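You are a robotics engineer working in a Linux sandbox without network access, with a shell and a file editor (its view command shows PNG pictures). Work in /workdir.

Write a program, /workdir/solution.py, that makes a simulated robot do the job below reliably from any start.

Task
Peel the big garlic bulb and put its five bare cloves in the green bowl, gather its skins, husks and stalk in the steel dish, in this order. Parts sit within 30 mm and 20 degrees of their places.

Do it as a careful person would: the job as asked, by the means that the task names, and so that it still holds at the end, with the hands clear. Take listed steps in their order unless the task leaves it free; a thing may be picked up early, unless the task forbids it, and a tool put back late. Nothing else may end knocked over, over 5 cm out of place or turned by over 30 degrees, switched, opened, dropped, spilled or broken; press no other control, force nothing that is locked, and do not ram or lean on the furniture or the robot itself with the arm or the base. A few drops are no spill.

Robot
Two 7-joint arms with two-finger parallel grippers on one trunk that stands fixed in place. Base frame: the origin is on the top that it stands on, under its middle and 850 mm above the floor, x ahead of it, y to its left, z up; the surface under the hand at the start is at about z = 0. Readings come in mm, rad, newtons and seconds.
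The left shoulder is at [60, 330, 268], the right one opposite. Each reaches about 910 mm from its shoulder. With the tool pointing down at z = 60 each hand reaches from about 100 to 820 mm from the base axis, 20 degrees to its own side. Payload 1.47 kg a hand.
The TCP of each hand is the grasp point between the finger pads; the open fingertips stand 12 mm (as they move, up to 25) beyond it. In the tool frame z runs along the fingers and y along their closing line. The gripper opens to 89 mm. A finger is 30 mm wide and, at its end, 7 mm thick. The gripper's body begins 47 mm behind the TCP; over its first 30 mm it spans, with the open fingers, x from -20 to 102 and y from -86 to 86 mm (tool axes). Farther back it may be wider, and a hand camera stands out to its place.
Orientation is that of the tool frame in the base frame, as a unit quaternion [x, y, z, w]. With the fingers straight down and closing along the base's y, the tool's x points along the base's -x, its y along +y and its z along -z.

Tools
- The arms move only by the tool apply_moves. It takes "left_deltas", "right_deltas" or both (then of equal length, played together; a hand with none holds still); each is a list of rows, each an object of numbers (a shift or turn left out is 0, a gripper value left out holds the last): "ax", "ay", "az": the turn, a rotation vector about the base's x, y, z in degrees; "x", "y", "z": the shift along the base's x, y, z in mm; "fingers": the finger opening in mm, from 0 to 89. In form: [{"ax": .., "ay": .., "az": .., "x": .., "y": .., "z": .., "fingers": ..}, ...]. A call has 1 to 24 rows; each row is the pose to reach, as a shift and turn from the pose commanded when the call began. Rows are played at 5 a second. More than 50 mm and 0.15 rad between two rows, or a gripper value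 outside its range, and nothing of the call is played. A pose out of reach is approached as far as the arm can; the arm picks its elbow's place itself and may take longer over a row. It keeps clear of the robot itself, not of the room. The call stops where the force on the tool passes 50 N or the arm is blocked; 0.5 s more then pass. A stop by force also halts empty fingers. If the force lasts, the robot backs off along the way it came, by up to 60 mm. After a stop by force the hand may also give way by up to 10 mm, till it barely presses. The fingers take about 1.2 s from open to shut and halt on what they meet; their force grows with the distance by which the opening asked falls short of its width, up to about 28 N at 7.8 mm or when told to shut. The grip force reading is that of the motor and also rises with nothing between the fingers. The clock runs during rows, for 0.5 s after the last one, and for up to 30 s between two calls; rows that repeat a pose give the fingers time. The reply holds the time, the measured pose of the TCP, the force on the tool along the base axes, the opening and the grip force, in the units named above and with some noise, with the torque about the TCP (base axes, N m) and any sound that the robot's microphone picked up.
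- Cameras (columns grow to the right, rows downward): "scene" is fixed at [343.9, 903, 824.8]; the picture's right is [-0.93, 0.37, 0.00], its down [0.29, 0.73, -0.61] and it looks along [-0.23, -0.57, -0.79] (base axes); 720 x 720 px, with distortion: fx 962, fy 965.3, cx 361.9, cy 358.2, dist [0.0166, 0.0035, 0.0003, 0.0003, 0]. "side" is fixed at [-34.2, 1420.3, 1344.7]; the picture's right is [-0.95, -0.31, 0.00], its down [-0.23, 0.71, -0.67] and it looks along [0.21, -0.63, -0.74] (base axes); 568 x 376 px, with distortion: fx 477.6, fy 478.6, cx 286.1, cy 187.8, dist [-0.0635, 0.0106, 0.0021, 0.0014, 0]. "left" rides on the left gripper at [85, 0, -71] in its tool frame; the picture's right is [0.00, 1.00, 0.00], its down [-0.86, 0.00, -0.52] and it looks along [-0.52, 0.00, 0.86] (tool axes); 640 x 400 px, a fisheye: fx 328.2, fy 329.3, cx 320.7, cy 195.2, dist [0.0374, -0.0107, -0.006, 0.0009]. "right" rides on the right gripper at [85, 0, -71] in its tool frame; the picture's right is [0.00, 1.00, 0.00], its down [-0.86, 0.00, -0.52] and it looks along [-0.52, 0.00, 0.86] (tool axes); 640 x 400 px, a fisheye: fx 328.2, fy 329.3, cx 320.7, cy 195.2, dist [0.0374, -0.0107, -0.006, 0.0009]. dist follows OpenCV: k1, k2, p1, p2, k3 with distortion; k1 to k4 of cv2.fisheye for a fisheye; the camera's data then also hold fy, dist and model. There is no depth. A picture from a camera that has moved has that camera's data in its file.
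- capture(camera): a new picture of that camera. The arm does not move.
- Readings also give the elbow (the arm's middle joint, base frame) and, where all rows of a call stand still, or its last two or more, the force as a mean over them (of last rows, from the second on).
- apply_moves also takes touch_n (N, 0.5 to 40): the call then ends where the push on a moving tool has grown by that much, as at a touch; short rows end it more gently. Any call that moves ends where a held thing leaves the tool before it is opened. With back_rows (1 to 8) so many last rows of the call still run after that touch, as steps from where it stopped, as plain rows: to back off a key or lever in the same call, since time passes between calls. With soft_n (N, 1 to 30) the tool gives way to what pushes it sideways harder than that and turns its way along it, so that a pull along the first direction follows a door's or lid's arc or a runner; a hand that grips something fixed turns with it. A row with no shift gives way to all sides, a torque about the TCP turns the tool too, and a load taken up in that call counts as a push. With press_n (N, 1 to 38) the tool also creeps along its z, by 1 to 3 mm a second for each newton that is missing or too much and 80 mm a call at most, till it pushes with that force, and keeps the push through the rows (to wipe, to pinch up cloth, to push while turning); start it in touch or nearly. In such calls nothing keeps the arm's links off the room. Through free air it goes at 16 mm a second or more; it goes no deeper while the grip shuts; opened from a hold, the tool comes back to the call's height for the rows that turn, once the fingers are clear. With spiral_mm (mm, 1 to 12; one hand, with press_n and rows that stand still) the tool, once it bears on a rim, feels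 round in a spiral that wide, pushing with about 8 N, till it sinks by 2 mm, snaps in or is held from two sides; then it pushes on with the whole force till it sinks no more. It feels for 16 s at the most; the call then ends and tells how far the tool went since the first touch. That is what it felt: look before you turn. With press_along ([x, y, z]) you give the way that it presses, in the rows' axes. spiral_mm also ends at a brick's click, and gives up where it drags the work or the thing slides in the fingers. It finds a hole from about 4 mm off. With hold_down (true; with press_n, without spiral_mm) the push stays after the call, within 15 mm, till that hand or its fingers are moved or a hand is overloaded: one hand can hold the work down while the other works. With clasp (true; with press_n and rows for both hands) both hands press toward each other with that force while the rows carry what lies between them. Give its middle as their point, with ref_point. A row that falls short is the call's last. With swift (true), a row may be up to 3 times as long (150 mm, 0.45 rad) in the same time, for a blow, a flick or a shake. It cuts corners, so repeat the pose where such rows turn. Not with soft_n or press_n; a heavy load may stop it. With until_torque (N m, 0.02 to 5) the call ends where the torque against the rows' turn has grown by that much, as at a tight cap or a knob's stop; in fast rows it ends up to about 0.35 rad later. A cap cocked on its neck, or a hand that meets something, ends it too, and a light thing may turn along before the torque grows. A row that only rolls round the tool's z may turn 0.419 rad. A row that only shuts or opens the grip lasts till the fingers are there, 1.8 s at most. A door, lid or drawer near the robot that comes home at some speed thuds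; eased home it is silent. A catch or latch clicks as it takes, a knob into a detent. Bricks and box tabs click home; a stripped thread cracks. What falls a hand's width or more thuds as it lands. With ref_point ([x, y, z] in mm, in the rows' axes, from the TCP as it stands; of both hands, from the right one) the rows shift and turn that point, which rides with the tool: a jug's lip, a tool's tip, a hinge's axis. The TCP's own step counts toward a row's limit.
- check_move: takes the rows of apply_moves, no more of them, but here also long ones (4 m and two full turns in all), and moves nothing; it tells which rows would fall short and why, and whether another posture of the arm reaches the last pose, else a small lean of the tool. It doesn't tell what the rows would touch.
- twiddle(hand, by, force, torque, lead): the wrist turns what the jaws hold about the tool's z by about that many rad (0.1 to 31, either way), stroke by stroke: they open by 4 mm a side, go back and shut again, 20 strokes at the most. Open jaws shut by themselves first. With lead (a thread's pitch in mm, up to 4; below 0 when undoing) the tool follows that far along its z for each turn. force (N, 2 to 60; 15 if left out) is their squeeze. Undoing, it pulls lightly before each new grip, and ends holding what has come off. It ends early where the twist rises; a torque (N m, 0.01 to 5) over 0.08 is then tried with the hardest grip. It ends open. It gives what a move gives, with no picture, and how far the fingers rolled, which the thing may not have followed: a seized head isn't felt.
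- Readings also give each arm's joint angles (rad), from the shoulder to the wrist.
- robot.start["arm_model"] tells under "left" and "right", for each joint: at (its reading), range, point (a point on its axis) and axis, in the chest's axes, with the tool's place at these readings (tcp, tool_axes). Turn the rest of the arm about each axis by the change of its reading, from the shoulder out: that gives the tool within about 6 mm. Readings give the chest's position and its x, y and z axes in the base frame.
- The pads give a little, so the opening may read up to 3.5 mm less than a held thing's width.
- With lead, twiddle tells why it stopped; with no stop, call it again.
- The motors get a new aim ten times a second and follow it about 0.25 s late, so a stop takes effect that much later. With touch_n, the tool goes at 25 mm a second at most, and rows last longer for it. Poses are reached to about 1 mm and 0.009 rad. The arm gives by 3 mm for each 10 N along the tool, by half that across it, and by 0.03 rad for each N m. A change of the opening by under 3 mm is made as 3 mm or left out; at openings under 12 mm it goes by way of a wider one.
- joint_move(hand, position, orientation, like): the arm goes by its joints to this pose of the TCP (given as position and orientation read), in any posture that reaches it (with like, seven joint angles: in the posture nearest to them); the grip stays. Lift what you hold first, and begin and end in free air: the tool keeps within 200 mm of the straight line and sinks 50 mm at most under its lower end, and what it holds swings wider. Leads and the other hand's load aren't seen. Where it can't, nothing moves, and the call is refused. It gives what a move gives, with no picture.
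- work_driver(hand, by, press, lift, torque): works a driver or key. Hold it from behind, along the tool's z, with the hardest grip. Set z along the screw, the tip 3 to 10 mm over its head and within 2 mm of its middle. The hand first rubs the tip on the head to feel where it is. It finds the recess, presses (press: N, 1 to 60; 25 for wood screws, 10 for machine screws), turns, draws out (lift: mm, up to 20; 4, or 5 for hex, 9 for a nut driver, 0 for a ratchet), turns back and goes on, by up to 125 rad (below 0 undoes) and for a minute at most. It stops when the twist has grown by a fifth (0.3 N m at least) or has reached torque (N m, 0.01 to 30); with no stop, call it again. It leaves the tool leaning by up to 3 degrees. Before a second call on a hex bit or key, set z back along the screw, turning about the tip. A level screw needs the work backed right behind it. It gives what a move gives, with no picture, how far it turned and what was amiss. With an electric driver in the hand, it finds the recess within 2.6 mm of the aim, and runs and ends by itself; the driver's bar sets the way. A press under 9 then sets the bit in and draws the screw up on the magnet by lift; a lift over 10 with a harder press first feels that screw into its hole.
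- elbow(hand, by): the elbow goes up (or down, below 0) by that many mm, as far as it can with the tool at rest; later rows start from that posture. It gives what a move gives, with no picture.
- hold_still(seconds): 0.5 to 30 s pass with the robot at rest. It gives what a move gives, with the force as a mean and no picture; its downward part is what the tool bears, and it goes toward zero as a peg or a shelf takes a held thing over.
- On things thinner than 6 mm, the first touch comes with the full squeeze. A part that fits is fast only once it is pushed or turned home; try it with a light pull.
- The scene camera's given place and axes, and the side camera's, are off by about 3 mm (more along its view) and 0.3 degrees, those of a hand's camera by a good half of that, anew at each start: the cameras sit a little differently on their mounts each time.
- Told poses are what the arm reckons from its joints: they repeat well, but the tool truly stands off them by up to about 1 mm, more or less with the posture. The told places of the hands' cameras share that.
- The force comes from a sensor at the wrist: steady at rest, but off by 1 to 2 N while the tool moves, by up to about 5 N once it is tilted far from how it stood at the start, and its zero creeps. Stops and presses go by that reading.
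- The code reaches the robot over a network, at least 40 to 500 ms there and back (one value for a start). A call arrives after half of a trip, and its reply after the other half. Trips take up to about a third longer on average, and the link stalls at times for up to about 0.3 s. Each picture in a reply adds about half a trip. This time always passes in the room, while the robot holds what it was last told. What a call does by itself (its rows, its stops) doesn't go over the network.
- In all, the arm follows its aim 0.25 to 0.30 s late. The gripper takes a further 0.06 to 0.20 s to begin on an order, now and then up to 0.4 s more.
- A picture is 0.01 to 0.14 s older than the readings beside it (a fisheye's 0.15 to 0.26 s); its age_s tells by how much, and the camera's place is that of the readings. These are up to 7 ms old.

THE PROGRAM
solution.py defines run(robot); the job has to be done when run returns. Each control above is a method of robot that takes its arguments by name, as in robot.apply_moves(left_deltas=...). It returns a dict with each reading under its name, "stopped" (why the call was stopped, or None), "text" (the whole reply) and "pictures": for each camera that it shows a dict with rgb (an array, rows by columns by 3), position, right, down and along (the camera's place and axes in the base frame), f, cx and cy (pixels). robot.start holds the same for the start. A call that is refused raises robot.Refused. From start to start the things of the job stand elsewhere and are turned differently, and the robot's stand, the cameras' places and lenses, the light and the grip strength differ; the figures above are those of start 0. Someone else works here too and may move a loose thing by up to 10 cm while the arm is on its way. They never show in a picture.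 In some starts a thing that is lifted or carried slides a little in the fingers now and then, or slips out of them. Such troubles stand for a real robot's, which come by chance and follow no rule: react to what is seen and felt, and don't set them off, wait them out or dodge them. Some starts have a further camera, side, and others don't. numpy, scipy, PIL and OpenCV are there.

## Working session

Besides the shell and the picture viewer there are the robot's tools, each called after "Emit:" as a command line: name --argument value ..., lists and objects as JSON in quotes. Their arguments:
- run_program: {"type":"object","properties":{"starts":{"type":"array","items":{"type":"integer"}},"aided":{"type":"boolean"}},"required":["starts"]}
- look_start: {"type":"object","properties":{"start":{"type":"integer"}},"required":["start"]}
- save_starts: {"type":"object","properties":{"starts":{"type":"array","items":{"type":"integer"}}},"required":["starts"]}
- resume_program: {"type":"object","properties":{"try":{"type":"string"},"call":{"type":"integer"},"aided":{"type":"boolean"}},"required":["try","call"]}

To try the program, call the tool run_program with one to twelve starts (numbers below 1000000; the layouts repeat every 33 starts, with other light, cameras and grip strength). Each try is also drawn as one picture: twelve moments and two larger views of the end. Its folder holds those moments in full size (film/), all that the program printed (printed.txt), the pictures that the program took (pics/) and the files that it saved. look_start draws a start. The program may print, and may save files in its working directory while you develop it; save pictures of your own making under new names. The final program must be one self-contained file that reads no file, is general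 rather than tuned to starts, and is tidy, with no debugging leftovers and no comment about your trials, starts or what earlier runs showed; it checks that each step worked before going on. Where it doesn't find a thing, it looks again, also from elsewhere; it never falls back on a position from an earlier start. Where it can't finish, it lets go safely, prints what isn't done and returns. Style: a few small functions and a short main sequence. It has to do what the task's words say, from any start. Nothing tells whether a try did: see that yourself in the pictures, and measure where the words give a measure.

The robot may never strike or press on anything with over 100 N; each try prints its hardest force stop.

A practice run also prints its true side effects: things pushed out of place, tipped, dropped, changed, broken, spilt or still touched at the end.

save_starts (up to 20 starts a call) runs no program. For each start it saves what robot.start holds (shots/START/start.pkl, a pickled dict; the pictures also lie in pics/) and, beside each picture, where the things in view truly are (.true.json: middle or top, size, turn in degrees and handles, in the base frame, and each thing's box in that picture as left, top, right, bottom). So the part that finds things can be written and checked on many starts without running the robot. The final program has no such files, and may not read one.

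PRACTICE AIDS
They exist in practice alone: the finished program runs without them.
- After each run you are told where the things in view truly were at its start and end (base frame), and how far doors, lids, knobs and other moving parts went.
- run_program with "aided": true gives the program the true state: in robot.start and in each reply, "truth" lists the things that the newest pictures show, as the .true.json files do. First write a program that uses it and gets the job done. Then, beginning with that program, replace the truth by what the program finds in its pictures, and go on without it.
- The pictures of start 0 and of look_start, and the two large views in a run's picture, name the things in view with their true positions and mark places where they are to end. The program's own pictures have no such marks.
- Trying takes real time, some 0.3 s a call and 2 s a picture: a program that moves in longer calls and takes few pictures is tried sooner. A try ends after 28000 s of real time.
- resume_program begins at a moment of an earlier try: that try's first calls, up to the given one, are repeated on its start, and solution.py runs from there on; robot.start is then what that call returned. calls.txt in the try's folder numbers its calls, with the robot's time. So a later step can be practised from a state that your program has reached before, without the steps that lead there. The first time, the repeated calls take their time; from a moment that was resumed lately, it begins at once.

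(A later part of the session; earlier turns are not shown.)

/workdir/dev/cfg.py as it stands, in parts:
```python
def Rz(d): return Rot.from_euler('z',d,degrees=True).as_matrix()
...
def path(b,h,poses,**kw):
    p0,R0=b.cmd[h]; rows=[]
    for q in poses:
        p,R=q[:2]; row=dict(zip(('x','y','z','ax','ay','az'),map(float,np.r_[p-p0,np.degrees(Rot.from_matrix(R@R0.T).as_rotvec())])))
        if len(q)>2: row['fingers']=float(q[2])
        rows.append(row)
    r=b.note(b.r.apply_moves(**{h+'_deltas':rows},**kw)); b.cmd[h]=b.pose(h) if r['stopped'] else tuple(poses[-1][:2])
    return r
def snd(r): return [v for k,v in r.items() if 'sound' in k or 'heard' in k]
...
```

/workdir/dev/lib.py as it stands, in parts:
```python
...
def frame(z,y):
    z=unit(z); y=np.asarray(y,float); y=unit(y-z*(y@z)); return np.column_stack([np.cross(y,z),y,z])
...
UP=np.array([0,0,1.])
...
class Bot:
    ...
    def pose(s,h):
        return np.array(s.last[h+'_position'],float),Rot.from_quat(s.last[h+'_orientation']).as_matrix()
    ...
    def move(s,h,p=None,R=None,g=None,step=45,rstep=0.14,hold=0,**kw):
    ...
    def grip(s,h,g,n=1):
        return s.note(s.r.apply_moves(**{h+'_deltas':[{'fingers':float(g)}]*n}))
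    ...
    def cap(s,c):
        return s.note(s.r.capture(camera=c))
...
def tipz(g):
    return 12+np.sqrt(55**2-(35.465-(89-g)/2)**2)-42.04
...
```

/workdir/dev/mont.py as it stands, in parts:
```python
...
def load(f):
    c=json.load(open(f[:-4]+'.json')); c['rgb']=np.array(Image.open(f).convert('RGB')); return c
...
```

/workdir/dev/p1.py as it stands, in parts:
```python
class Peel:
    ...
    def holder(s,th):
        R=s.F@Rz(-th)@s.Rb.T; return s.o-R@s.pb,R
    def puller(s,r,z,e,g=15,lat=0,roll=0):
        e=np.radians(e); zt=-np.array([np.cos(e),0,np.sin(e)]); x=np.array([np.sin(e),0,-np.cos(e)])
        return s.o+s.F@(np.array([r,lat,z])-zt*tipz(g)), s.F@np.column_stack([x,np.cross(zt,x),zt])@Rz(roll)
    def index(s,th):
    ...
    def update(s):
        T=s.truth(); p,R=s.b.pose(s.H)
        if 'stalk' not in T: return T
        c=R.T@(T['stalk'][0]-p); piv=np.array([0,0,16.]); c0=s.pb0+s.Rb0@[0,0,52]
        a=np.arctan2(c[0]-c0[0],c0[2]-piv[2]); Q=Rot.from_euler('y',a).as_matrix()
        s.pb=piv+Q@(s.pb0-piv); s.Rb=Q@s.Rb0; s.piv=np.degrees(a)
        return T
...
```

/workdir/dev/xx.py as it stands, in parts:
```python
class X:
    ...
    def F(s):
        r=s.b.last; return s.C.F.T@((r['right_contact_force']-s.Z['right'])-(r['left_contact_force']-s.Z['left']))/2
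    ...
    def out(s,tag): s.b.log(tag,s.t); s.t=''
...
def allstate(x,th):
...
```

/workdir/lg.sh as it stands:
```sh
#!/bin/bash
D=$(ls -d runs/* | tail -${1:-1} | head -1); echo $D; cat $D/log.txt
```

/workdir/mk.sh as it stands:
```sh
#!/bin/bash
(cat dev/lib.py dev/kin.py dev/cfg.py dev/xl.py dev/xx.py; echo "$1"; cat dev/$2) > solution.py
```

View /workdir/out/m.png

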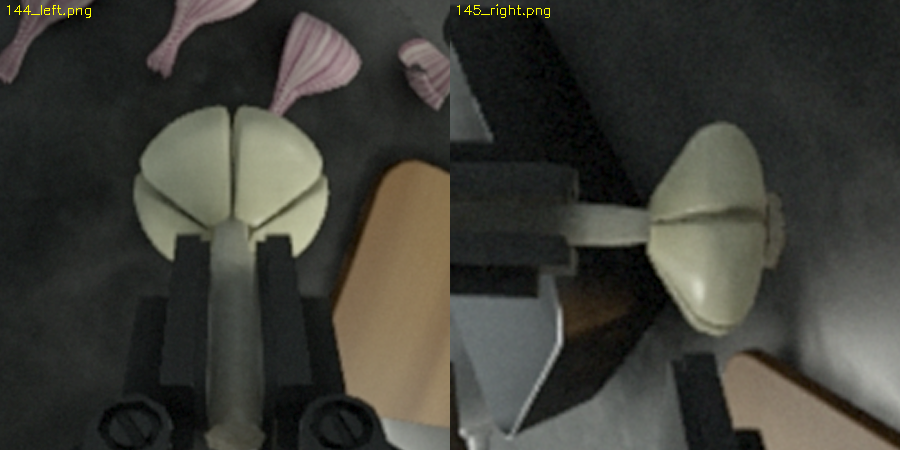

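```bash
cd /workdir; cat > dev/e27.py <<'EOF'
def run(robot):
    x=X(robot); b,C=x.b,x.C; C.o=C.o+UP*20; C.tip=58; b.cmd['left']=C.holder(234); b.cmd['right']=b.pose('right')
    def pp(r,z,e,lat,g=22):
        p,R=C.puller(r,z,e,g,lat); return p,R@Rz(-90)
    for j,(th,(tu,tn,e,lat,a),d,w) in enumerate(ARGS):
        C.index(th-a); b.move('right',*pp(tu+35,tn+35*np.tan(np.radians(e)),e,lat),g=30,step=30); b.cap('left')
        s=[C.F.T@(np.array(t['centre'])-C.o) for t in b.rawtruth if 'stalk' in t['name']][0]; x.t+=' st%s'%np.round(s,1); off=np.zeros(3)
        x.pose=pp(tu,tn,e,lat)
        x.Z={h:np.array(b.last[h+'_contact_force']) for h in('left','right')}
        b.move('right',*x.pose,step=6,hold=2); x.t+=' in%s'%np.round(x.F(),1)
        r=b.grip('right',0); x.t+=' gap%.1f %s%s'%(r['right_finger_gap'],snd(r),np.round(x.F(),1))
        c=C.o+C.F@(np.array([12,0,24])+off); n=len(snd(r))
        for k in range(1,8):
            Q=Rot.from_rotvec(C.F@np.radians(w)*k).as_matrix()
            r=path(b,'right',[(c+Q@(x.pose[0]-c)+C.F@np.array(d)*k,Q@x.pose[1])]); F=x.F()
            x.t+=' [%.1f %.1f %.1f] g%.1f %s'%(*F,r['right_finger_gap'],snd(r) or '')
            n+=bool(snd(r))
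            if n and np.linalg.norm(F)<1 or r['right_finger_gap']<1: break
        p,R=b.cmd['right']; b.move('right',p+C.u*30,R)
        allstate(x,th-a); x.out('clove%d %s'%(th,(tu,tn,e,lat)))
        p=np.array([340+35*j,-90,100]); b.move('right',p,step=30); x.t+=' gap%.1f'%b.last['right_finger_gap']; b.grip('right',35)
EOF
./mk.sh "LAT=0;S=(0,0,2);O=(0,0,0);ARGS=[(234,(14,23.5,-11,0,0),S,O),(306,(13,23.5,-11,-9,0),S,(0,-1.5,0)),(18,(13,23.5,-11,-9,0),(0.7,0,2),O),(90,(13,23.5,-11,-9,0),S,(0,1.5,0)),(162,(13,23.5,-11,0,0),S,O)]" e27.py
```

```text
(no output)
```

Emit:
resume_program --try "runs/064_start9" --call 117 --aided true

```text
start 9: the program ran to its end; ended at 269 s after 76 calls; force stops 0; side effects: big garlic is still touched; picture: runs/065_start9/film.png
truly, at the start (base frame, mm): bowl middle [217.0, -211.0, 34.0], turned -115.0 degrees; steel dish middle [254.0, 211.0, 30.0], turned 60.0 degrees; purple garlic husk middle [239.0, -25.0, 38.0], turned -78.0 degrees; purple garlic husk middle [245.0, -8.0, 38.0], turned -78.0 degrees; purple garlic husk middle [233.0, 6.0, 38.0], turned -78.0 degrees; purple garlic husk middle [212.0, -2.0, 38.0], turned -78.0 degrees; purple garlic husk middle [217.0, -27.0, 38.0], turned -78.0 degrees; big garlic skin middle [232.0, -27.0, 32.0], turned -78.0 degrees; big garlic skin middle [226.0, 4.0, 32.0], turned -78.0 degrees; big garlic stalk middle [229.0, -11.0, 52.0], turned -78.0 degrees; little garlic board middle [229.0, -11.0, 4.0], turned -78.0 degrees
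truly, at the end (base frame, mm): bowl middle [212.0, -213.0, 34.0], turned -114.0 degrees; big garlic clove middle [420.0, -38.0, 5.0], turned 110.0 degrees; big garlic clove middle [452.0, -27.0, 6.0], turned -177.0 degrees; big garlic clove middle [299.0, -25.0, 10.0], turned -169.0 degrees; big garlic clove middle [347.0, -32.0, 4.0], turned -76.0 degrees; big garlic clove middle [389.0, 60.0, 9.0], turned -80.0 degrees; steel dish middle [254.0, 211.0, 30.0], turned 60.0 degrees; purple garlic husk middle [390.0, -52.0, 11.0], turned -165.0 degrees; purple garlic husk middle [333.0, -77.0, 10.0], turned -116.0 degrees; purple garlic husk middle [289.0, -103.0, 5.0], turned -160.0 degrees; purple garlic husk middle [478.0, -23.0, 13.0], turned 7.0 degrees; purple garlic husk middle [444.0, 26.0, 3.0], turned 93.0 degrees; big garlic skin middle [438.0, -149.0, 14.0], turned -90.0 degrees; big garlic skin middle [369.0, -147.0, 14.0], turned 90.0 degrees; big garlic stalk middle [360.0, 14.0, 88.0], turned 106.0 degrees; little garlic board middle [229.0, -11.0, 4.0], turned -78.0 degrees
```

```bash
cd /workdir; ./lg.sh | grep -v "index\|   ~"
```

```text
runs/065_start9
clove234 (14, 23.5, -11, 0)  st[ 0.2  1.  52.4] in[-0.2 -0.2 -0.1] gap18.5 [][ 0.1 -0.2  2.8] [-0.6 0.5 0.7] g18.5  [-0.5 1.2 -3.4] g18.5  [-0.7 2.0 -5.3] g18.5  [-0.7 2.5 -8.1] g18.5  [-0.1 2.7 -10.2] g18.5  [-0.0 -0.3 -1.6] g18.1 ['pop, pop, pop'] [0.2 -0.3 -3.9] g18.1 
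      {cl r16 a83 z27 t28 | cl r17 a22 z27 t28 | cl r85 a34 z8 t39 | sk r102 a239 z-92 t85 | st r1 a54 z53 t28}
clove306 (13, 23.5, -11, -9)  gap0.0 st[-0.6  1.  52.9] in[-0.2  0.2  0. ] gap0.0 [][-0.1  0.   0.2] [0.0 0.1 0.1] g0.0 
      {cl r17 a25 z28 t29 | cl r17 a86 z28 t29 | cl r85 a106 z8 t39 | sk r102 a311 z-92 t85 | st r1 a68 z53 t29}
clove18 (13, 23.5, -11, -9)  gap0.0 st[-0.6  0.  52.9] in[0.3 0.2 0. ] gap18.1 [][ 1.  -0.   2.8] [0.4 0.5 1.1] g18.1  [-0.3 0.8 -2.0] g17.6  [0.1 1.2 -5.7] g17.2  [-0.4 1.6 -7.3] g17.2  [-0.4 2.4 -8.9] g17.2  [0.2 0.0 0.0] g16.8 ['pop']
      {cl r16 a88 z27 t31 | cl r48 a20 z37 t31 | cl r85 a178 z8 t39 | sk r102 a23 z-92 t85 | st r1 a198 z53 t31}
clove90 (13, 23.5, -11, -9)  gap16.8 st[-0.6  0.  52.9] in[0.  0.2 0.1] gap19.5 [][ 0.6 -0.5  2.9] [0.3 0.1 1.6] g19.1  [0.4 1.1 -2.8] g19.1  [0.4 1.1 -5.3] g19.1  [0.5 1.4 -7.6] g18.9  [0.7 1.7 -10.0] g18.9  [0.6 -0.4 0.3] g18.9 ['pop']
      {cl r44 a89 z38 t26 | cl r85 a250 z8 t39 | sk r102 a95 z-92 t85 | st r1 a270 z53 t31}
clove162 (13, 23.5, -11, 0)  gap18.9 st[-0.6  0.  52.9] in[0.3 0.2 0.1] gap0.0 [][ 0.4  0.1 -0. ] [0.3 -0.1 -0.0] g0.0 
      {cl r85 a322 z8 t39 | sk r102 a167 z-92 t85 | st r1 a342 z53 t30}
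```

```bash
cd /workdir; cat > dev/e29.py <<'EOF'
def run(robot):
    x=X(robot); b,C=x.b,x.C; C.o=C.o+UP*20; C.tip=58; b.cmd['left']=C.holder(234); b.cmd['right']=b.pose('right')
    for j,(th,(rc,vc,tn,e,a),d) in enumerate(ARGS):
        C.index(th-a)
        c=np.array([np.sin(np.radians(-e)),0,np.cos(np.radians(e))]); z=-np.array([c[2],0,-c[0]]); Q=Rot.from_rotvec(-c*np.radians(a)).as_matrix()
        z=Q@z; side=Q@[0,-1,0]; G=C.F@Rz(a); tip=np.array([rc,vc,tn])+15*side
        R=G@frame(z,c)
        if R[:,1]@b.cmd['right'][1][:,1]<0: R=R@Rz(180)
        x.pose=(C.o+G@(tip-z*tipz(20)),R)
        b.move('right',x.pose[0]-R[:,2]*35,R,g=30,step=30)
        x.Z={h:np.array(b.last[h+'_contact_force']) for h in('left','right')}
        b.move('right',*x.pose,step=6,hold=2); x.t+=' in%s'%np.round(x.F(),1)
        r=b.grip('right',0); x.t+=' gap%.1f %s%s'%(r['right_finger_gap'],snd(r),np.round(x.F(),1)); n=len(snd(r))
        for k in range(1,8):
            r=path(b,'right',[(x.pose[0]+G@np.array(d)*k,R)]); F=x.F()
            x.t+=' [%.1f %.1f %.1f] g%.1f %s'%(*F,r['right_finger_gap'],snd(r) or '')
            n+=bool(snd(r))
            if n and np.linalg.norm(F)<1.5 or r['right_finger_gap']<1: break
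        p,R=b.cmd['right']; b.move('right',p+G[:,0]*30,R)
        allstate(x,th-a)
        p=np.array([340+35*j,-90,100]); b.move('right',p,step=30); b.r.hold_still(seconds=10); b.move('right',p-UP*10); x.t+=' gap%.1f'%b.last['right_finger_gap']; b.grip('right',35); x.out('clove%d %s'%(th,(rc,vc,tn,e,a)))
EOF
./mk.sh "LAT=0;S=(0.3,0,2.5);ARGS=[(234,(11,0,23.5,-11,-45),S),(18,(10.5,1.5,23.5,-11,-35),S),(306,(11,0,23.5,-15,-45),S),(90,(12,3,23.5,-11,-20),S),(162,(13,0,23.5,-11,-45),S)]" e29.py
```

```text
(no output)
```

Emit:
resume_program --try "runs/064_start9" --call 117 --aided true

```text
start 9: the program ran to its end; ended at 329 s after 78 calls; force stops 0; side effects: big garlic is still touched; picture: runs/066_start9/film.png
truly, at the start (base frame, mm): bowl middle [217.0, -211.0, 34.0], turned -115.0 degrees; steel dish middle [254.0, 211.0, 30.0], turned 60.0 degrees; purple garlic husk middle [239.0, -25.0, 38.0], turned -78.0 degrees; purple garlic husk middle [245.0, -8.0, 38.0], turned -78.0 degrees; purple garlic husk middle [233.0, 6.0, 38.0], turned -78.0 degrees; purple garlic husk middle [212.0, -2.0, 38.0], turned -78.0 degrees; purple garlic husk middle [217.0, -27.0, 38.0], turned -78.0 degrees; big garlic skin middle [232.0, -27.0, 32.0], turned -78.0 degrees; big garlic skin middle [226.0, 4.0, 32.0], turned -78.0 degrees; big garlic stalk middle [229.0, -11.0, 52.0], turned -78.0 degrees; little garlic board middle [229.0, -11.0, 4.0], turned -78.0 degrees
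truly, at the end (base frame, mm): bowl middle [212.0, -213.0, 34.0], turned -114.0 degrees; big garlic clove middle [371.0, -44.0, 5.0], turned -134.0 degrees; big garlic clove middle [353.0, 4.0, 62.0], turned 58.0 degrees; big garlic clove middle [338.0, -23.0, 8.0], turned -151.0 degrees; big garlic clove middle [346.0, -61.0, 9.0], turned -7.0 degrees; big garlic clove middle [319.0, -31.0, 4.0], turned -170.0 degrees; steel dish middle [254.0, 211.0, 30.0], turned 60.0 degrees; purple garlic husk middle [393.0, -58.0, 11.0], turned -164.0 degrees; purple garlic husk middle [320.0, -75.0, 9.0], turned 162.0 degrees; purple garlic husk middle [289.0, -103.0, 5.0], turned -160.0 degrees; purple garlic husk middle [478.0, -23.0, 13.0], turned 7.0 degrees; purple garlic husk middle [435.0, -23.0, 13.0], turned -2.0 degrees; big garlic skin middle [438.0, -149.0, 14.0], turned -90.0 degrees; big garlic skin middle [369.0, -147.0, 14.0], turned 90.0 degrees; big garlic stalk middle [362.0, 13.0, 89.0], turned 58.0 degrees; little garlic board middle [229.0, -11.0, 4.0], turned -78.0 degrees
```

```bash
cd /workdir; ./lg.sh | grep -v "index\|   ~"
```

```text
runs/066_start9
clove234 (11, 0, 23.5, -11, -45)  in[ 0.2 -0.   0. ] gap18.9 [][ 0.5 -0.4  3. ] [-0.4 0.3 0.0] g18.9  [-0.2 1.1 -4.1] g18.5  [-0.3 1.3 -6.7] g18.5  [0.3 0.3 -0.1] g18.5 ['pop']
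      {cl r15 a88 z26 t30 | cl r16 a155 z27 t30 | cl r16 a23 z27 t30 | cl r18 a310 z26 t30 | cl r18 a312 z26 t30 | cl r49 a233 z34 t29 | sk r102 a284 z-92 t85 | st r0 a279 z52 t30} gap18.5
clove18 (10.5, 1.5, 23.5, -11, -35)  in[0.1 0.1 0. ] gap19.1 [][ 0.4 -0.4  2.3] [0.3 0.6 -1.6] g19.1  [-0.5 1.4 -4.6] g19.1  [-0.2 1.8 -7.4] g19.1  [-0.2 2.3 -9.5] g19.1  [-0.2 0.2 -0.2] g18.9 ['pop']
      {cl r15 a90 z27 t30 | cl r16 a157 z27 t30 | cl r18 a311 z27 t30 | cl r47 a19 z37 t30 | sk r102 a58 z-92 t85 | st r1 a233 z53 t30} gap18.9
clove306 (11, 0, 23.5, -15, -45)  in[-0.2 -0.1 -0.3] gap18.5 [][ 0.8 -0.2  2.5] [0.3 0.9 -0.8] g18.5  [0.3 1.2 -4.3] g18.5  [-0.1 1.8 -7.1] g18.5  [0.4 1.5 -9.2] g18.1  [1.1 -0.1 -3.5] g16.0 ['pop'] [0.5 -0.2 -6.0] g15.5  [1.1 -1.0 -7.4] g15.1 
      {cl r14 a93 z27 t30 | cl r16 a160 z27 t30 | sk r102 a356 z-92 t85 | st r1 a171 z53 t30} gap0.0
clove90 (12, 3, 23.5, -11, -20)  in[0.2 0.1 0.1] gap0.0 [][ 3.4 -0.5 -2.3] [3.6 -0.5 -4.9] g0.0 
      {cl r14 a179 z27 t20 | cl r8 a88 z25 t20 | cl r9 a82 z25 t20 | sk r102 a115 z-92 t85 | st r2 a263 z53 t20 | st r2 a290 z53 t20} gap0.0
clove162 (13, 0, 23.5, -11, -45)  in[ 0.2  0.3 -0. ] gap0.0 ['pop'][-0.1  0.1 -0. ] [-0.1 0.0 -0.2] g0.0 
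      {cl r8 a77 z25 t36 | sk r102 a212 z-92 t85 | st r2 a277 z53 t36} gap0.0
```

```bash
cd /workdir; python3 - <<'EOF'
import pickle,numpy as np
s=pickle.load(open('shots/9/start.pkl','rb'))
print([k for k in s]); m=s['arm_model']
for h in m: print(h,{k:np.round(v,2).tolist() for k,v in m[h].items() if k in('point','axis','range')})
print({k:(v if k!='rgb' else v.shape) for k,v in s['pictures']['left'].items()})
EOF
grep -h "pop" runs/066_start9/printed.txt | head -2; grep -n "sound\|heard" runs/066_start9/calls.txt | head -3; mkdir -p src
```

```text
['stopped', 'text', 'clock', 'left_position', 'left_orientation', 'left_contact_force', 'left_moment', 'left_finger_gap', 'left_finger_force', 'left_joint angles', 'left_elbow', 'right_position', 'right_orientation', 'right_contact_force', 'right_moment', 'right_finger_gap', 'right_finger_force', 'right_joint angles', 'right_elbow', 'chest position', 'chest axes', 'pictures', 'arm_model']
left {'range': [[-3.05, 3.05], [-2.02, 2.06], [-3.05, 3.05], [-0.05, 3.16], [-3.05, 3.05], [-1.66, 3.11], [-3.05, 3.05]], 'point': [[60.0, 330.0, 0.0], [60.0, 330.0, 0.0], [-15.1, 401.0, 274.2], [25.3, 373.0, 292.5], [310.4, 168.0, 294.4], [310.4, 168.0, 294.4], [371.6, 122.9, 197.4]], 'axis': [[0.0, 0.0, -1.0], [0.69, 0.73, 0.0], [0.26, -0.24, -0.94], [0.58, 0.81, -0.05], [-0.79, 0.58, 0.22], [0.59, 0.81, -0.0], [0.0, -0.0, 1.0]]}
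right {'range': [[-3.05, 3.05], [-2.02, 2.06], [-3.05, 3.05], [-0.05, 3.16], [-3.05, 3.05], [-1.66, 3.11], [-3.05, 3.05]], 'point': [[60.0, -330.0, 0.0], [60.0, -330.0, 0.0], [-5.1, -464.8, 251.9], [39.9, -447.6, 272.7], [342.2, -270.0, 253.8], [342.2, -270.0, 253.8], [404.6, -226.5, 156.8]], 'axis': [[0.0, 0.0, 1.0], [-0.9, 0.43, 0.0], [-0.22, -0.46, 0.86], [-0.46, 0.82, 0.32], [0.79, 0.55, -0.26], [-0.57, 0.82, 0.0], [-0.0, 0.0, -1.0]]}
{'position': array([285.8, 123.3, 385.7]), 'right': array([-3.e-04,  1.e+00,  4.e-04]), 'down': array([8.554e-01, 1.000e-04, 5.179e-01]), 'along': array([ 5.179e-01,  5.000e-04, -8.554e-01]), 'f': 328.2, 'cx': 320.7, 'cy': 195.2, 'fy': 329.3, 'dist': array([ 0.0374, -0.0107, -0.006 ,  0.0009]), 'model': 'fisheye', 'age_s': 0.237, 'rgb': (400, 640, 3)}
```

```bash
cd /workdir; cat > src/a_base.py <<'EOF'
"""Peel a garlic bulb: bare cloves into the green bowl, then skins, husks and stalk into the steel dish.

One hand holds the bulb by its stalk and turns it, the other pulls the pieces off.
Lengths are in mm, angles in degrees, and a pose is a 4 x 4 matrix.
"""
import cv2
import numpy as np
from scipy import ndimage, optimize
from scipy.spatial.transform import Rotation

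X, Y, Z = np.eye(3)


class GiveUp(Exception):
    """The job cannot go on."""


# ---------------------------------------------------------------- geometry

def unit(v):
    return np.asarray(v, float) / np.linalg.norm(v)


def heading(angle):
    return np.array([np.cos(np.radians(angle)), np.sin(np.radians(angle)), 0.0])


def azimuth(v):
    return np.degrees(np.arctan2(v[1], v[0]))


def wrap(angle, period=360):
    return (angle + period / 2) % period - period / 2


def pose(position=(0, 0, 0), rotation=np.eye(3)):
    out = np.eye(4)
    out[:3, :3], out[:3, 3] = rotation, position
    return out


def turn(vector, about=(0, 0, 0)):
    """The turn by a rotation vector about a point."""
    rotation = Rotation.from_rotvec(vector, degrees=True).as_matrix()
    return pose(about - rotation @ about, rotation)


def turn_vector(rotation):
    return Rotation.from_matrix(rotation[:3, :3]).as_rotvec(degrees=True)


def carry(frame, points):
    return np.asarray(points, float) @ frame[:3, :3].T + frame[:3, 3]


def downward(position, camera_side):
    """The tool pointing down, with its camera toward that azimuth."""
    x = heading(camera_side)
    return pose(position, np.column_stack([x, np.cross(x, Z), -Z]))


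def tip_reach(opening):
    """How far the fingertips stand beyond the TCP."""
    return np.sqrt(55 ** 2 - (opening / 2 - 9) ** 2) - 30


# ---------------------------------------------------------------- robot

class View:
    """A picture with its camera."""

    def __init__(self, picture, offset=(0, 0, 0)):
        self.rgb = np.asarray(picture["rgb"])
        self.axes = np.array([picture["right"], picture["down"], picture["along"]], float)
        self.origin = np.asarray(picture["position"], float) + np.asarray(offset) @ self.axes
        self.focal = np.array([picture["f"], picture.get("fy", picture["f"])])
        self.centre = np.array([picture["cx"], picture["cy"]])
        self.dist = np.asarray(picture.get("dist", np.zeros(5)), float)
        self.fisheye = picture.get("model") == "fisheye"

    def project(self, points):
        local = (points - self.origin) @ self.axes.T
        flat, depth = local[..., :2], local[..., 2:]
        radius = np.linalg.norm(flat, axis=-1, keepdims=True) + 1e-9
        angle = np.minimum(np.arctan2(radius, depth), 1.3)
        if self.fisheye:
            reach = angle * np.polyval(np.r_[self.dist[::-1], 1], angle ** 2)
        else:
            reach = np.tan(angle) * np.polyval(np.r_[self.dist[1::-1], 1], np.minimum(np.tan(angle) ** 2, 1))
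        return flat / radius * reach * self.focal + self.centre

    def sample(self, image, points):
        """The image's values where the points show, NaN outside it."""
        pixels = self.project(points).astype(np.float32)
        return cv2.remap(image, pixels, None, cv2.INTER_LINEAR, borderValue=(np.nan,) * 4)


class Arm:
    """One arm with its gripper and hand camera."""

    def __init__(self, robot, name, readings):
        self.robot, self.name, self.readings = robot, name, readings
        model = readings["arm_model"][name]
        self.base = np.add(model["point"][0], readings["chest position"]) * (1, 1, 0)
        self.sense = np.sign(model["axis"][0][2])
        self.side = np.sign(self.base[1])
        self.aim = self.measured()
        self.camera_offset = np.zeros(3)

    def read(self, key):
        return np.asarray(self.readings[f"{self.name}_{key}"], float)

    def measured(self):
        return pose(self.read("position"), Rotation.from_quat(self.read("orientation")).as_matrix())

    def gap(self):
        return float(self.read("finger_gap"))

    def distance(self, point):
        return np.linalg.norm((point - self.base)[:2])

    def bearing(self, point):
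        return azimuth(point - self.base)

    def _done(self, reply, goal):
        self.readings.update(reply)
        self.aim = self.measured() if reply["stopped"] else goal
        dev_reply(self, reply)  #DEV
        return not reply["stopped"]

    def _play(self, shift, vector, count, rest, fingers=None, **options):
        rows = [dict(zip(("x", "y", "z", "ax", "ay", "az"), map(float, np.r_[shift, vector] * min(k / count, 1))))
                for k in range(1, count + rest + 1)]
        if fingers is not None:
            rows = [dict(row, fingers=float(fingers)) for row in rows]
        goal = pose(shift) @ turn(vector, self.aim[:3, 3]) @ self.aim
        return self._done(self.robot.apply_moves(**{f"{self.name}_deltas": rows}, **options), goal)

    def line(self, goal, step=35, rest=0, **options):
        """Go straight to a pose, so many mm a row. False if the move was stopped."""
        while True:
            shift, vector = goal[:3, 3] - self.aim[:3, 3], turn_vector(goal @ np.linalg.inv(self.aim))
            needed = int(max(np.linalg.norm(shift) / step, np.linalg.norm(vector) / 8)) + 1
            count = min(needed, 24 - rest)
            if not self._play(shift * count / needed, vector * count / needed, count, rest, **options):
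                return False
            if count == needed:
                return True

    def shift(self, vector, **options):
        return self.line(pose(vector) @ self.aim, **options)

    def grip(self, opening):
        self._play(np.zeros(3), np.zeros(3), 1, 0, fingers=opening)
        return self.gap()

    def roll(self, angle):
        """Turn about the tool's z, the way round that the last joint allows, stopping short of its limit."""
        now = -self.sense * np.degrees(self.read("joint angles")[6])
        angle = now - np.clip(wrap(now - angle), -168, 168)
        self._play(np.zeros(3), self.aim[:3, 2] * angle, int(abs(angle) / 18) + 1, 1)

    def travel(self, goal):
        """Go by the joints, through free air, into a plain elbow-up posture."""
        bearing = self.bearing(goal[:3, 3] - 150 * goal[:3, 2])
        lean = np.cross(-Z, goal[:3, 2])
        upright = turn(-np.degrees(np.arcsin(np.linalg.norm(lean))) * unit(lean + 1e-9)) @ goal
        twist = np.radians(wrap(azimuth(upright[:3, 0]) - bearing))
        like = [self.sense * np.radians(bearing), -0.1, 0, 2.2, 0, 1.1, -self.sense * np.clip(twist, -3, 3)]
        try:
            reply = self.robot.joint_move(hand=self.name, position=goal[:3, 3].tolist(), like=np.array(like).tolist(),
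                                          orientation=Rotation.from_matrix(goal[:3, :3]).as_quat().tolist())
        except self.robot.Refused as error:  #DEV
            log("joint_move refused", self.name, error)  #DEV
        #FINAL except self.robot.Refused:
            return self.line(goal)
        return self._done(reply, goal)

    def look(self):
        reply = self.robot.capture(camera=self.name)
        dev_look(self, reply)  #DEV
        return View(reply["pictures"][self.name], self.camera_offset)
EOF
cat > src/dev.py <<'EOF'


# dev helpers
import os, pickle
DEV = dict(n=0, truth=[], f=None, snd='', tag='')
def log(*a):
    if DEV['f'] is None: DEV['f'] = open('log.txt', 'w')
    print(*[np.round(x, 1).tolist() if isinstance(x, np.ndarray) else round(float(x), 2) if isinstance(x, (float, np.floating)) else x for x in a], file=DEV['f'], flush=True)
def dev_reply(arm, r):
    z = [(k, v) for k, v in r.items() if ('sound' in k or 'heard' in k) and v]
    if z: DEV['snd'] += '<%s>' % z[0][1]; DEV['key'] = z[0][0]
    if r['stopped'] and 'changed by as much' not in r['stopped']: log('  STOP', arm.name, r['clock'], r['stopped'][:90])
    e = np.linalg.norm(arm.measured()[:3, 3] - arm.aim[:3, 3])
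    if e > 12: log('  SHORT', arm.name, r['clock'], e, arm.aim[:3, 3], arm.read('joint angles'))
def heard():
    s, DEV['snd'] = DEV['snd'], ''
    return s
def dev_look(arm, r):
    DEV['n'] += 1; DEV['truth'] = r.get('truth', [])
    os.makedirs('v', exist_ok=True)
    pickle.dump(dict(pic=r['pictures'][arm.name], truth=DEV['truth'], arm=arm.name, tag=DEV['tag'], extra=DEV.get('extra'), off=arm.camera_offset.copy(),
                     read={k: v for k, v in arm.readings.items() if k.startswith(('left_', 'right_', 'clock'))}), open('v/%03d.pkl' % DEV['n'], 'wb'))
def truth(name, T=None):
    return [t for t in (DEV['truth'] if T is None else T) if t['name'].endswith(name)]
EOF
cat > src/j1.py <<'EOF'


def tab_pose(angle, radius, height, slope, opening):
    """Fingertips at that point of the bulb, pointing inward and down by slope, camera below."""
    z = -(np.cos(np.radians(slope)) * X + np.sin(np.radians(slope)) * Z)
    return turn(angle * Z) @ pose([radius, 0, height] - z * tip_reach(opening), np.column_stack([np.cross(Y, z), Y, z]))

def clove_pose(angle):
    closing = np.array([np.sin(np.radians(10)), 0, np.cos(np.radians(10))])
    inward = np.cross(closing, Y)
    z, side = unit(inward - Y), unit(-inward - Y)
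    return turn(angle * Z) @ pose([10.7, 0, 23.5] + 15 * side - z * tip_reach(19), np.column_stack([np.cross(closing, z), closing, z]))

def run(robot):
    readings = dict(robot.start); L, R = Arm(robot, 'left', readings), Arm(robot, 'right', readings)
    T = {t['name']: t for t in robot.start['truth']}
    DEV['tag'] = 'survey'
    for a in sorted((L, R), key=lambda a: a.side * a.aim[1, 3]):
        a.travel(downward([370, 270 * a.side, 330], 0) @ turn(12 * Y))
    for a in (L, R):
        a.look(); T.update({t['name']: t for t in DEV['truth']})
    G = np.array(T['big garlic stalk']['centre'], float) * (1, 1, 0); B = np.array(T['bowl']['centre'], float); D = np.array(T['steel dish']['centre'], float)
    H, P = min(((L, R), (R, L)), key=lambda r: max(r[0].distance(G), r[1].distance(B) + 150))
    s = H.side; log('holder', H.name, G, B, D)
    park = lambda a: a.travel(downward([260, 510 * a.side, 300], 0))
    park(P); DEV['tag'] = 'board'
    for d in (60, -30):
        H.travel(downward(G + Z * 175, H.bearing(G) + d)); H.look()
    H.line(pose(G + Z * 103, H.aim[:3, :3]), step=15, rest=1, fingers=30); H.grip(0)
    hold = np.linalg.inv(H.measured()) @ pose(G) @ turn(T['big garlic stalk']['yaw'] * Z)
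    H.shift(Z * 90, step=20)
    y = max(range(-100, 101, 20), key=lambda y: min(np.hypot(*(B[:2] - (350, y))) - 76, np.hypot(*(D[:2] - (350, y))) - 120, 90) - 0.1 * abs(y))
    lean = turn(-30 * s * X); n = lean[:3, 2]; u = -s * lean[:3, 1]; W = np.array([350, y, 112.])
    work = lambda: pose(W + n * (hold[2, 3] - 26), (lean @ downward([0, 0, 0], 0))[:3, :3])
    bulb = lambda: H.measured() @ hold
    def present(angle):
        d = H.aim[:3, :3].T @ (bulb()[:3, :3] @ heading(angle)); H.roll(wrap(azimuth(H.aim[:3, :3].T @ u) - azimuth(d)))
    def force(): return (P.read('contact_force') - H.read('contact_force')) / 2
    def rel(names=('skin', 'husk', 'clove')):
        out = ''
        for k in names:
            o = []
            for t in truth(k):
                d = carry(np.linalg.inv(bulb()), t['centre'])
                o.append('%d' % (azimuth(d) % 360) if np.hypot(*d[:2]) < 26 and 15 < d[2] < 45 else 'H' if t['centre'][2] > 40 else 'T')
            out += ' %s:%s' % (k[0], ','.join(sorted(o)))
        return out
    H.travel(work()); log('work', W, H.read('joint angles'))
    spots = [np.array([x, y_, 0.]) for x in (400, 330) for y_ in -s * np.arange(-250, 360, 70)[::-1]]
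    spots = [p for p in spots if np.hypot(*(p - B)[:2]) > 140 and np.hypot(*(p - D)[:2]) > 170 and np.hypot(*(p - G)[:2]) > 110]
    spots = (spots * 3); first = True
    for kind, angle in [('skin', 0), ('skin', 180)] + [('husk', 18 + 72 * k) for k in (2, 1, 0, 4, 3)]:
        geo, opening = ((25.5, 49, 25, 19), 29) if kind == 'skin' else ((11, 58, 15, 9), 15)
        DEV['tag'] = kind
        present(angle); goal = bulb() @ tab_pose(angle, *geo); out = bulb()[:3, :3] @ heading(angle)
        P.travel(goal @ pose(-45 * Z)); P.grip(opening)
        if first:
            log('q', P.read('joint angles'))
            for a in (90, 180, 270, 0):
                present(a); DEV['extra'] = hold; H.look(); P.look()
            goal = bulb() @ tab_pose(angle, *geo); out = bulb()[:3, :3] @ heading(angle); first = False
        else: H.look(); P.look()
        t = '%s%d j7 %.1f' % (kind, angle, H.read('joint angles')[6]); P.line(goal, step=8, rest=2); zero = force(); heard()
        t += ' e%s' % np.round(goal[:3, :3].T @ (P.measured()[:3, 3] - goal[:3, 3]), 1)
        for k in range(6):
            gap = P.grip(0); t += ' | g%.1f%s' % (gap, heard())
            if gap < 4: break
            P.shift(out * 2.4 - n * 0.3, rest=2); F = force() - zero; t += ' F%s%s' % (np.round([F @ out, F @ n], 1), heard())
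            if F @ out > -1: break
            P.line(goal); t += heard(); P.grip(opening); t += ' o' + heard()
        else:
            log(t, 'FAILED'); P.line(goal @ pose(-45 * Z)); continue
        P.shift(out * 45, step=15); t += heard(); P.look(); log(t, rel())
        spot = spots.pop(0); held = np.linalg.inv(goal) @ bulb() @ turn(angle * Z)
        away = s * (spot[1] - y) > -260; keep = H.aim
        if away: H.travel(pose([-50, 420 * s - y, 110]) @ H.aim)
        lay = downward(spot, P.bearing(spot)) @ turn(-geo[2] * Y)
        lay = pose(spot - carry(lay @ held, [0, 0, 35]) * (1, 1, 0) + spot * (0, 0, 0)) @ lay
        P.travel(pose(Z * 130) @ lay); P.line(pose(Z * 62) @ lay); P.line(pose(Z * 25) @ lay, step=4, touch_n=1.5); z = P.aim[2, 3]
        P.grip(opening + 8); P.shift(Z * 110); DEV['tag'] = 'laid'; P.look()
        log('    laid', spot, 'z', z, heard(), [(t['centre'], t['tilt']) for t in truth(kind) if np.linalg.norm(t['centre'] - spot) < 50])
        if away: P.travel(downward([340, -s * 220, 200], 0)); H.travel(keep)
    park(P); DEV['tag'] = 'regrip'
    up = pose(G) @ turn(wrap(H.bearing(G) - azimuth(np.linalg.inv(hold)[:3, 0])) * Z) @ np.linalg.inv(hold)
    H.travel(pose(Z * 80) @ up); H.line(pose(Z * 6) @ up); H.line(pose(-Z * 5) @ up, step=2, touch_n=2); log('touch', H.measured()[2, 3] - up[2, 3])
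    Tb = bulb(); H.grip(17); H.line(pose(-Z * 21) @ up, step=8, rest=1); H.grip(0); hold = np.linalg.inv(H.measured()) @ Tb; hold[1, 3] = 0
    H.shift(Z * 110, step=20); H.travel(work()); DEV['extra'] = hold
    for angle in [18 + 72 * k for k in range(5)]:
        DEV['tag'] = 'clove'
        present(angle + 45); goal = bulb() @ clove_pose(angle); out = bulb()[:3, :3] @ heading(angle)
        if goal[0, 0] < 0: goal = goal @ turn(180 * Z)
        P.travel(goal @ pose(-45 * Z)); P.grip(30); H.look(); P.look()
        t = 'clove%d' % angle; P.line(goal, step=8, rest=2); zero = force(); t += ' g%.1f%s' % (P.grip(0), heard())
        for k in range(7):
            P.shift(out * 0.3 + n * 2.5); F = force() - zero; z = heard(); t += ' %.1f%s' % (F @ n, z)
            if z: break
        P.shift(out * 40 + n * 2, step=10); t += ' g%.1f%s' % (P.gap(), heard()); H.look(); t += rel(('clove',))
        P.shift(Z * 30); DEV['tag'] = 'bowl'
        P.travel(downward(B * (1, 1, 0) + Z * 190, P.bearing(B))); P.look(); B = np.array(truth('bowl')[0]['centre'], float)
        P.line(downward(B * (1, 1, 0) + Z * 62, P.bearing(B)), step=25); log(t, 'g', P.gap(), P.read('joint angles')); P.grip(32); P.shift(Z * 130)
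    DEV['tag'] = 'end'; P.look(); H.travel(pose([-50, 420 * s - y, 110]) @ H.aim)
    for y_ in (-200, 0, 200): P.travel(downward([380, y_ - 60 * s, 200], 0) @ turn(12 * Y)); P.look()
    log('end', readings['clock'], DEV.get('key'))
EOF
cat > mk.sh <<'EOF'
#!/bin/bash
cat src/a_base.py src/dev.py "$@" > solution.py
EOF
cat > lg.sh <<'EOF'
#!/bin/bash
for D in $(ls -d runs/* | tail -${1:-1}); do echo == $D; cat $D/log.txt; done
EOF
./mk.sh src/j1.py; python3 -c "
import numpy as np
exec(open('solution.py').read())
print([round(tip_reach(g),1) for g in (0,9,18,31,89)]); print(np.round(tab_pose(0,11,58,15,9),2)); print(np.round(clove_pose(0),2))"
```

```text
[np.float64(24.3), np.float64(24.8), np.float64(25.0), np.float64(24.6), np.float64(12.0)]
[[-0.26  0.   -0.97 34.97]
 [ 0.    1.    0.    0.  ]
 [ 0.97  0.   -0.26 64.42]
 [ 0.    0.    0.    1.  ]]
[[ 0.7   0.17 -0.7  38.55]
 [-0.71  0.   -0.71  7.07]
 [-0.12  0.98  0.12 18.59]
 [ 0.    0.    0.    1.  ]]
```

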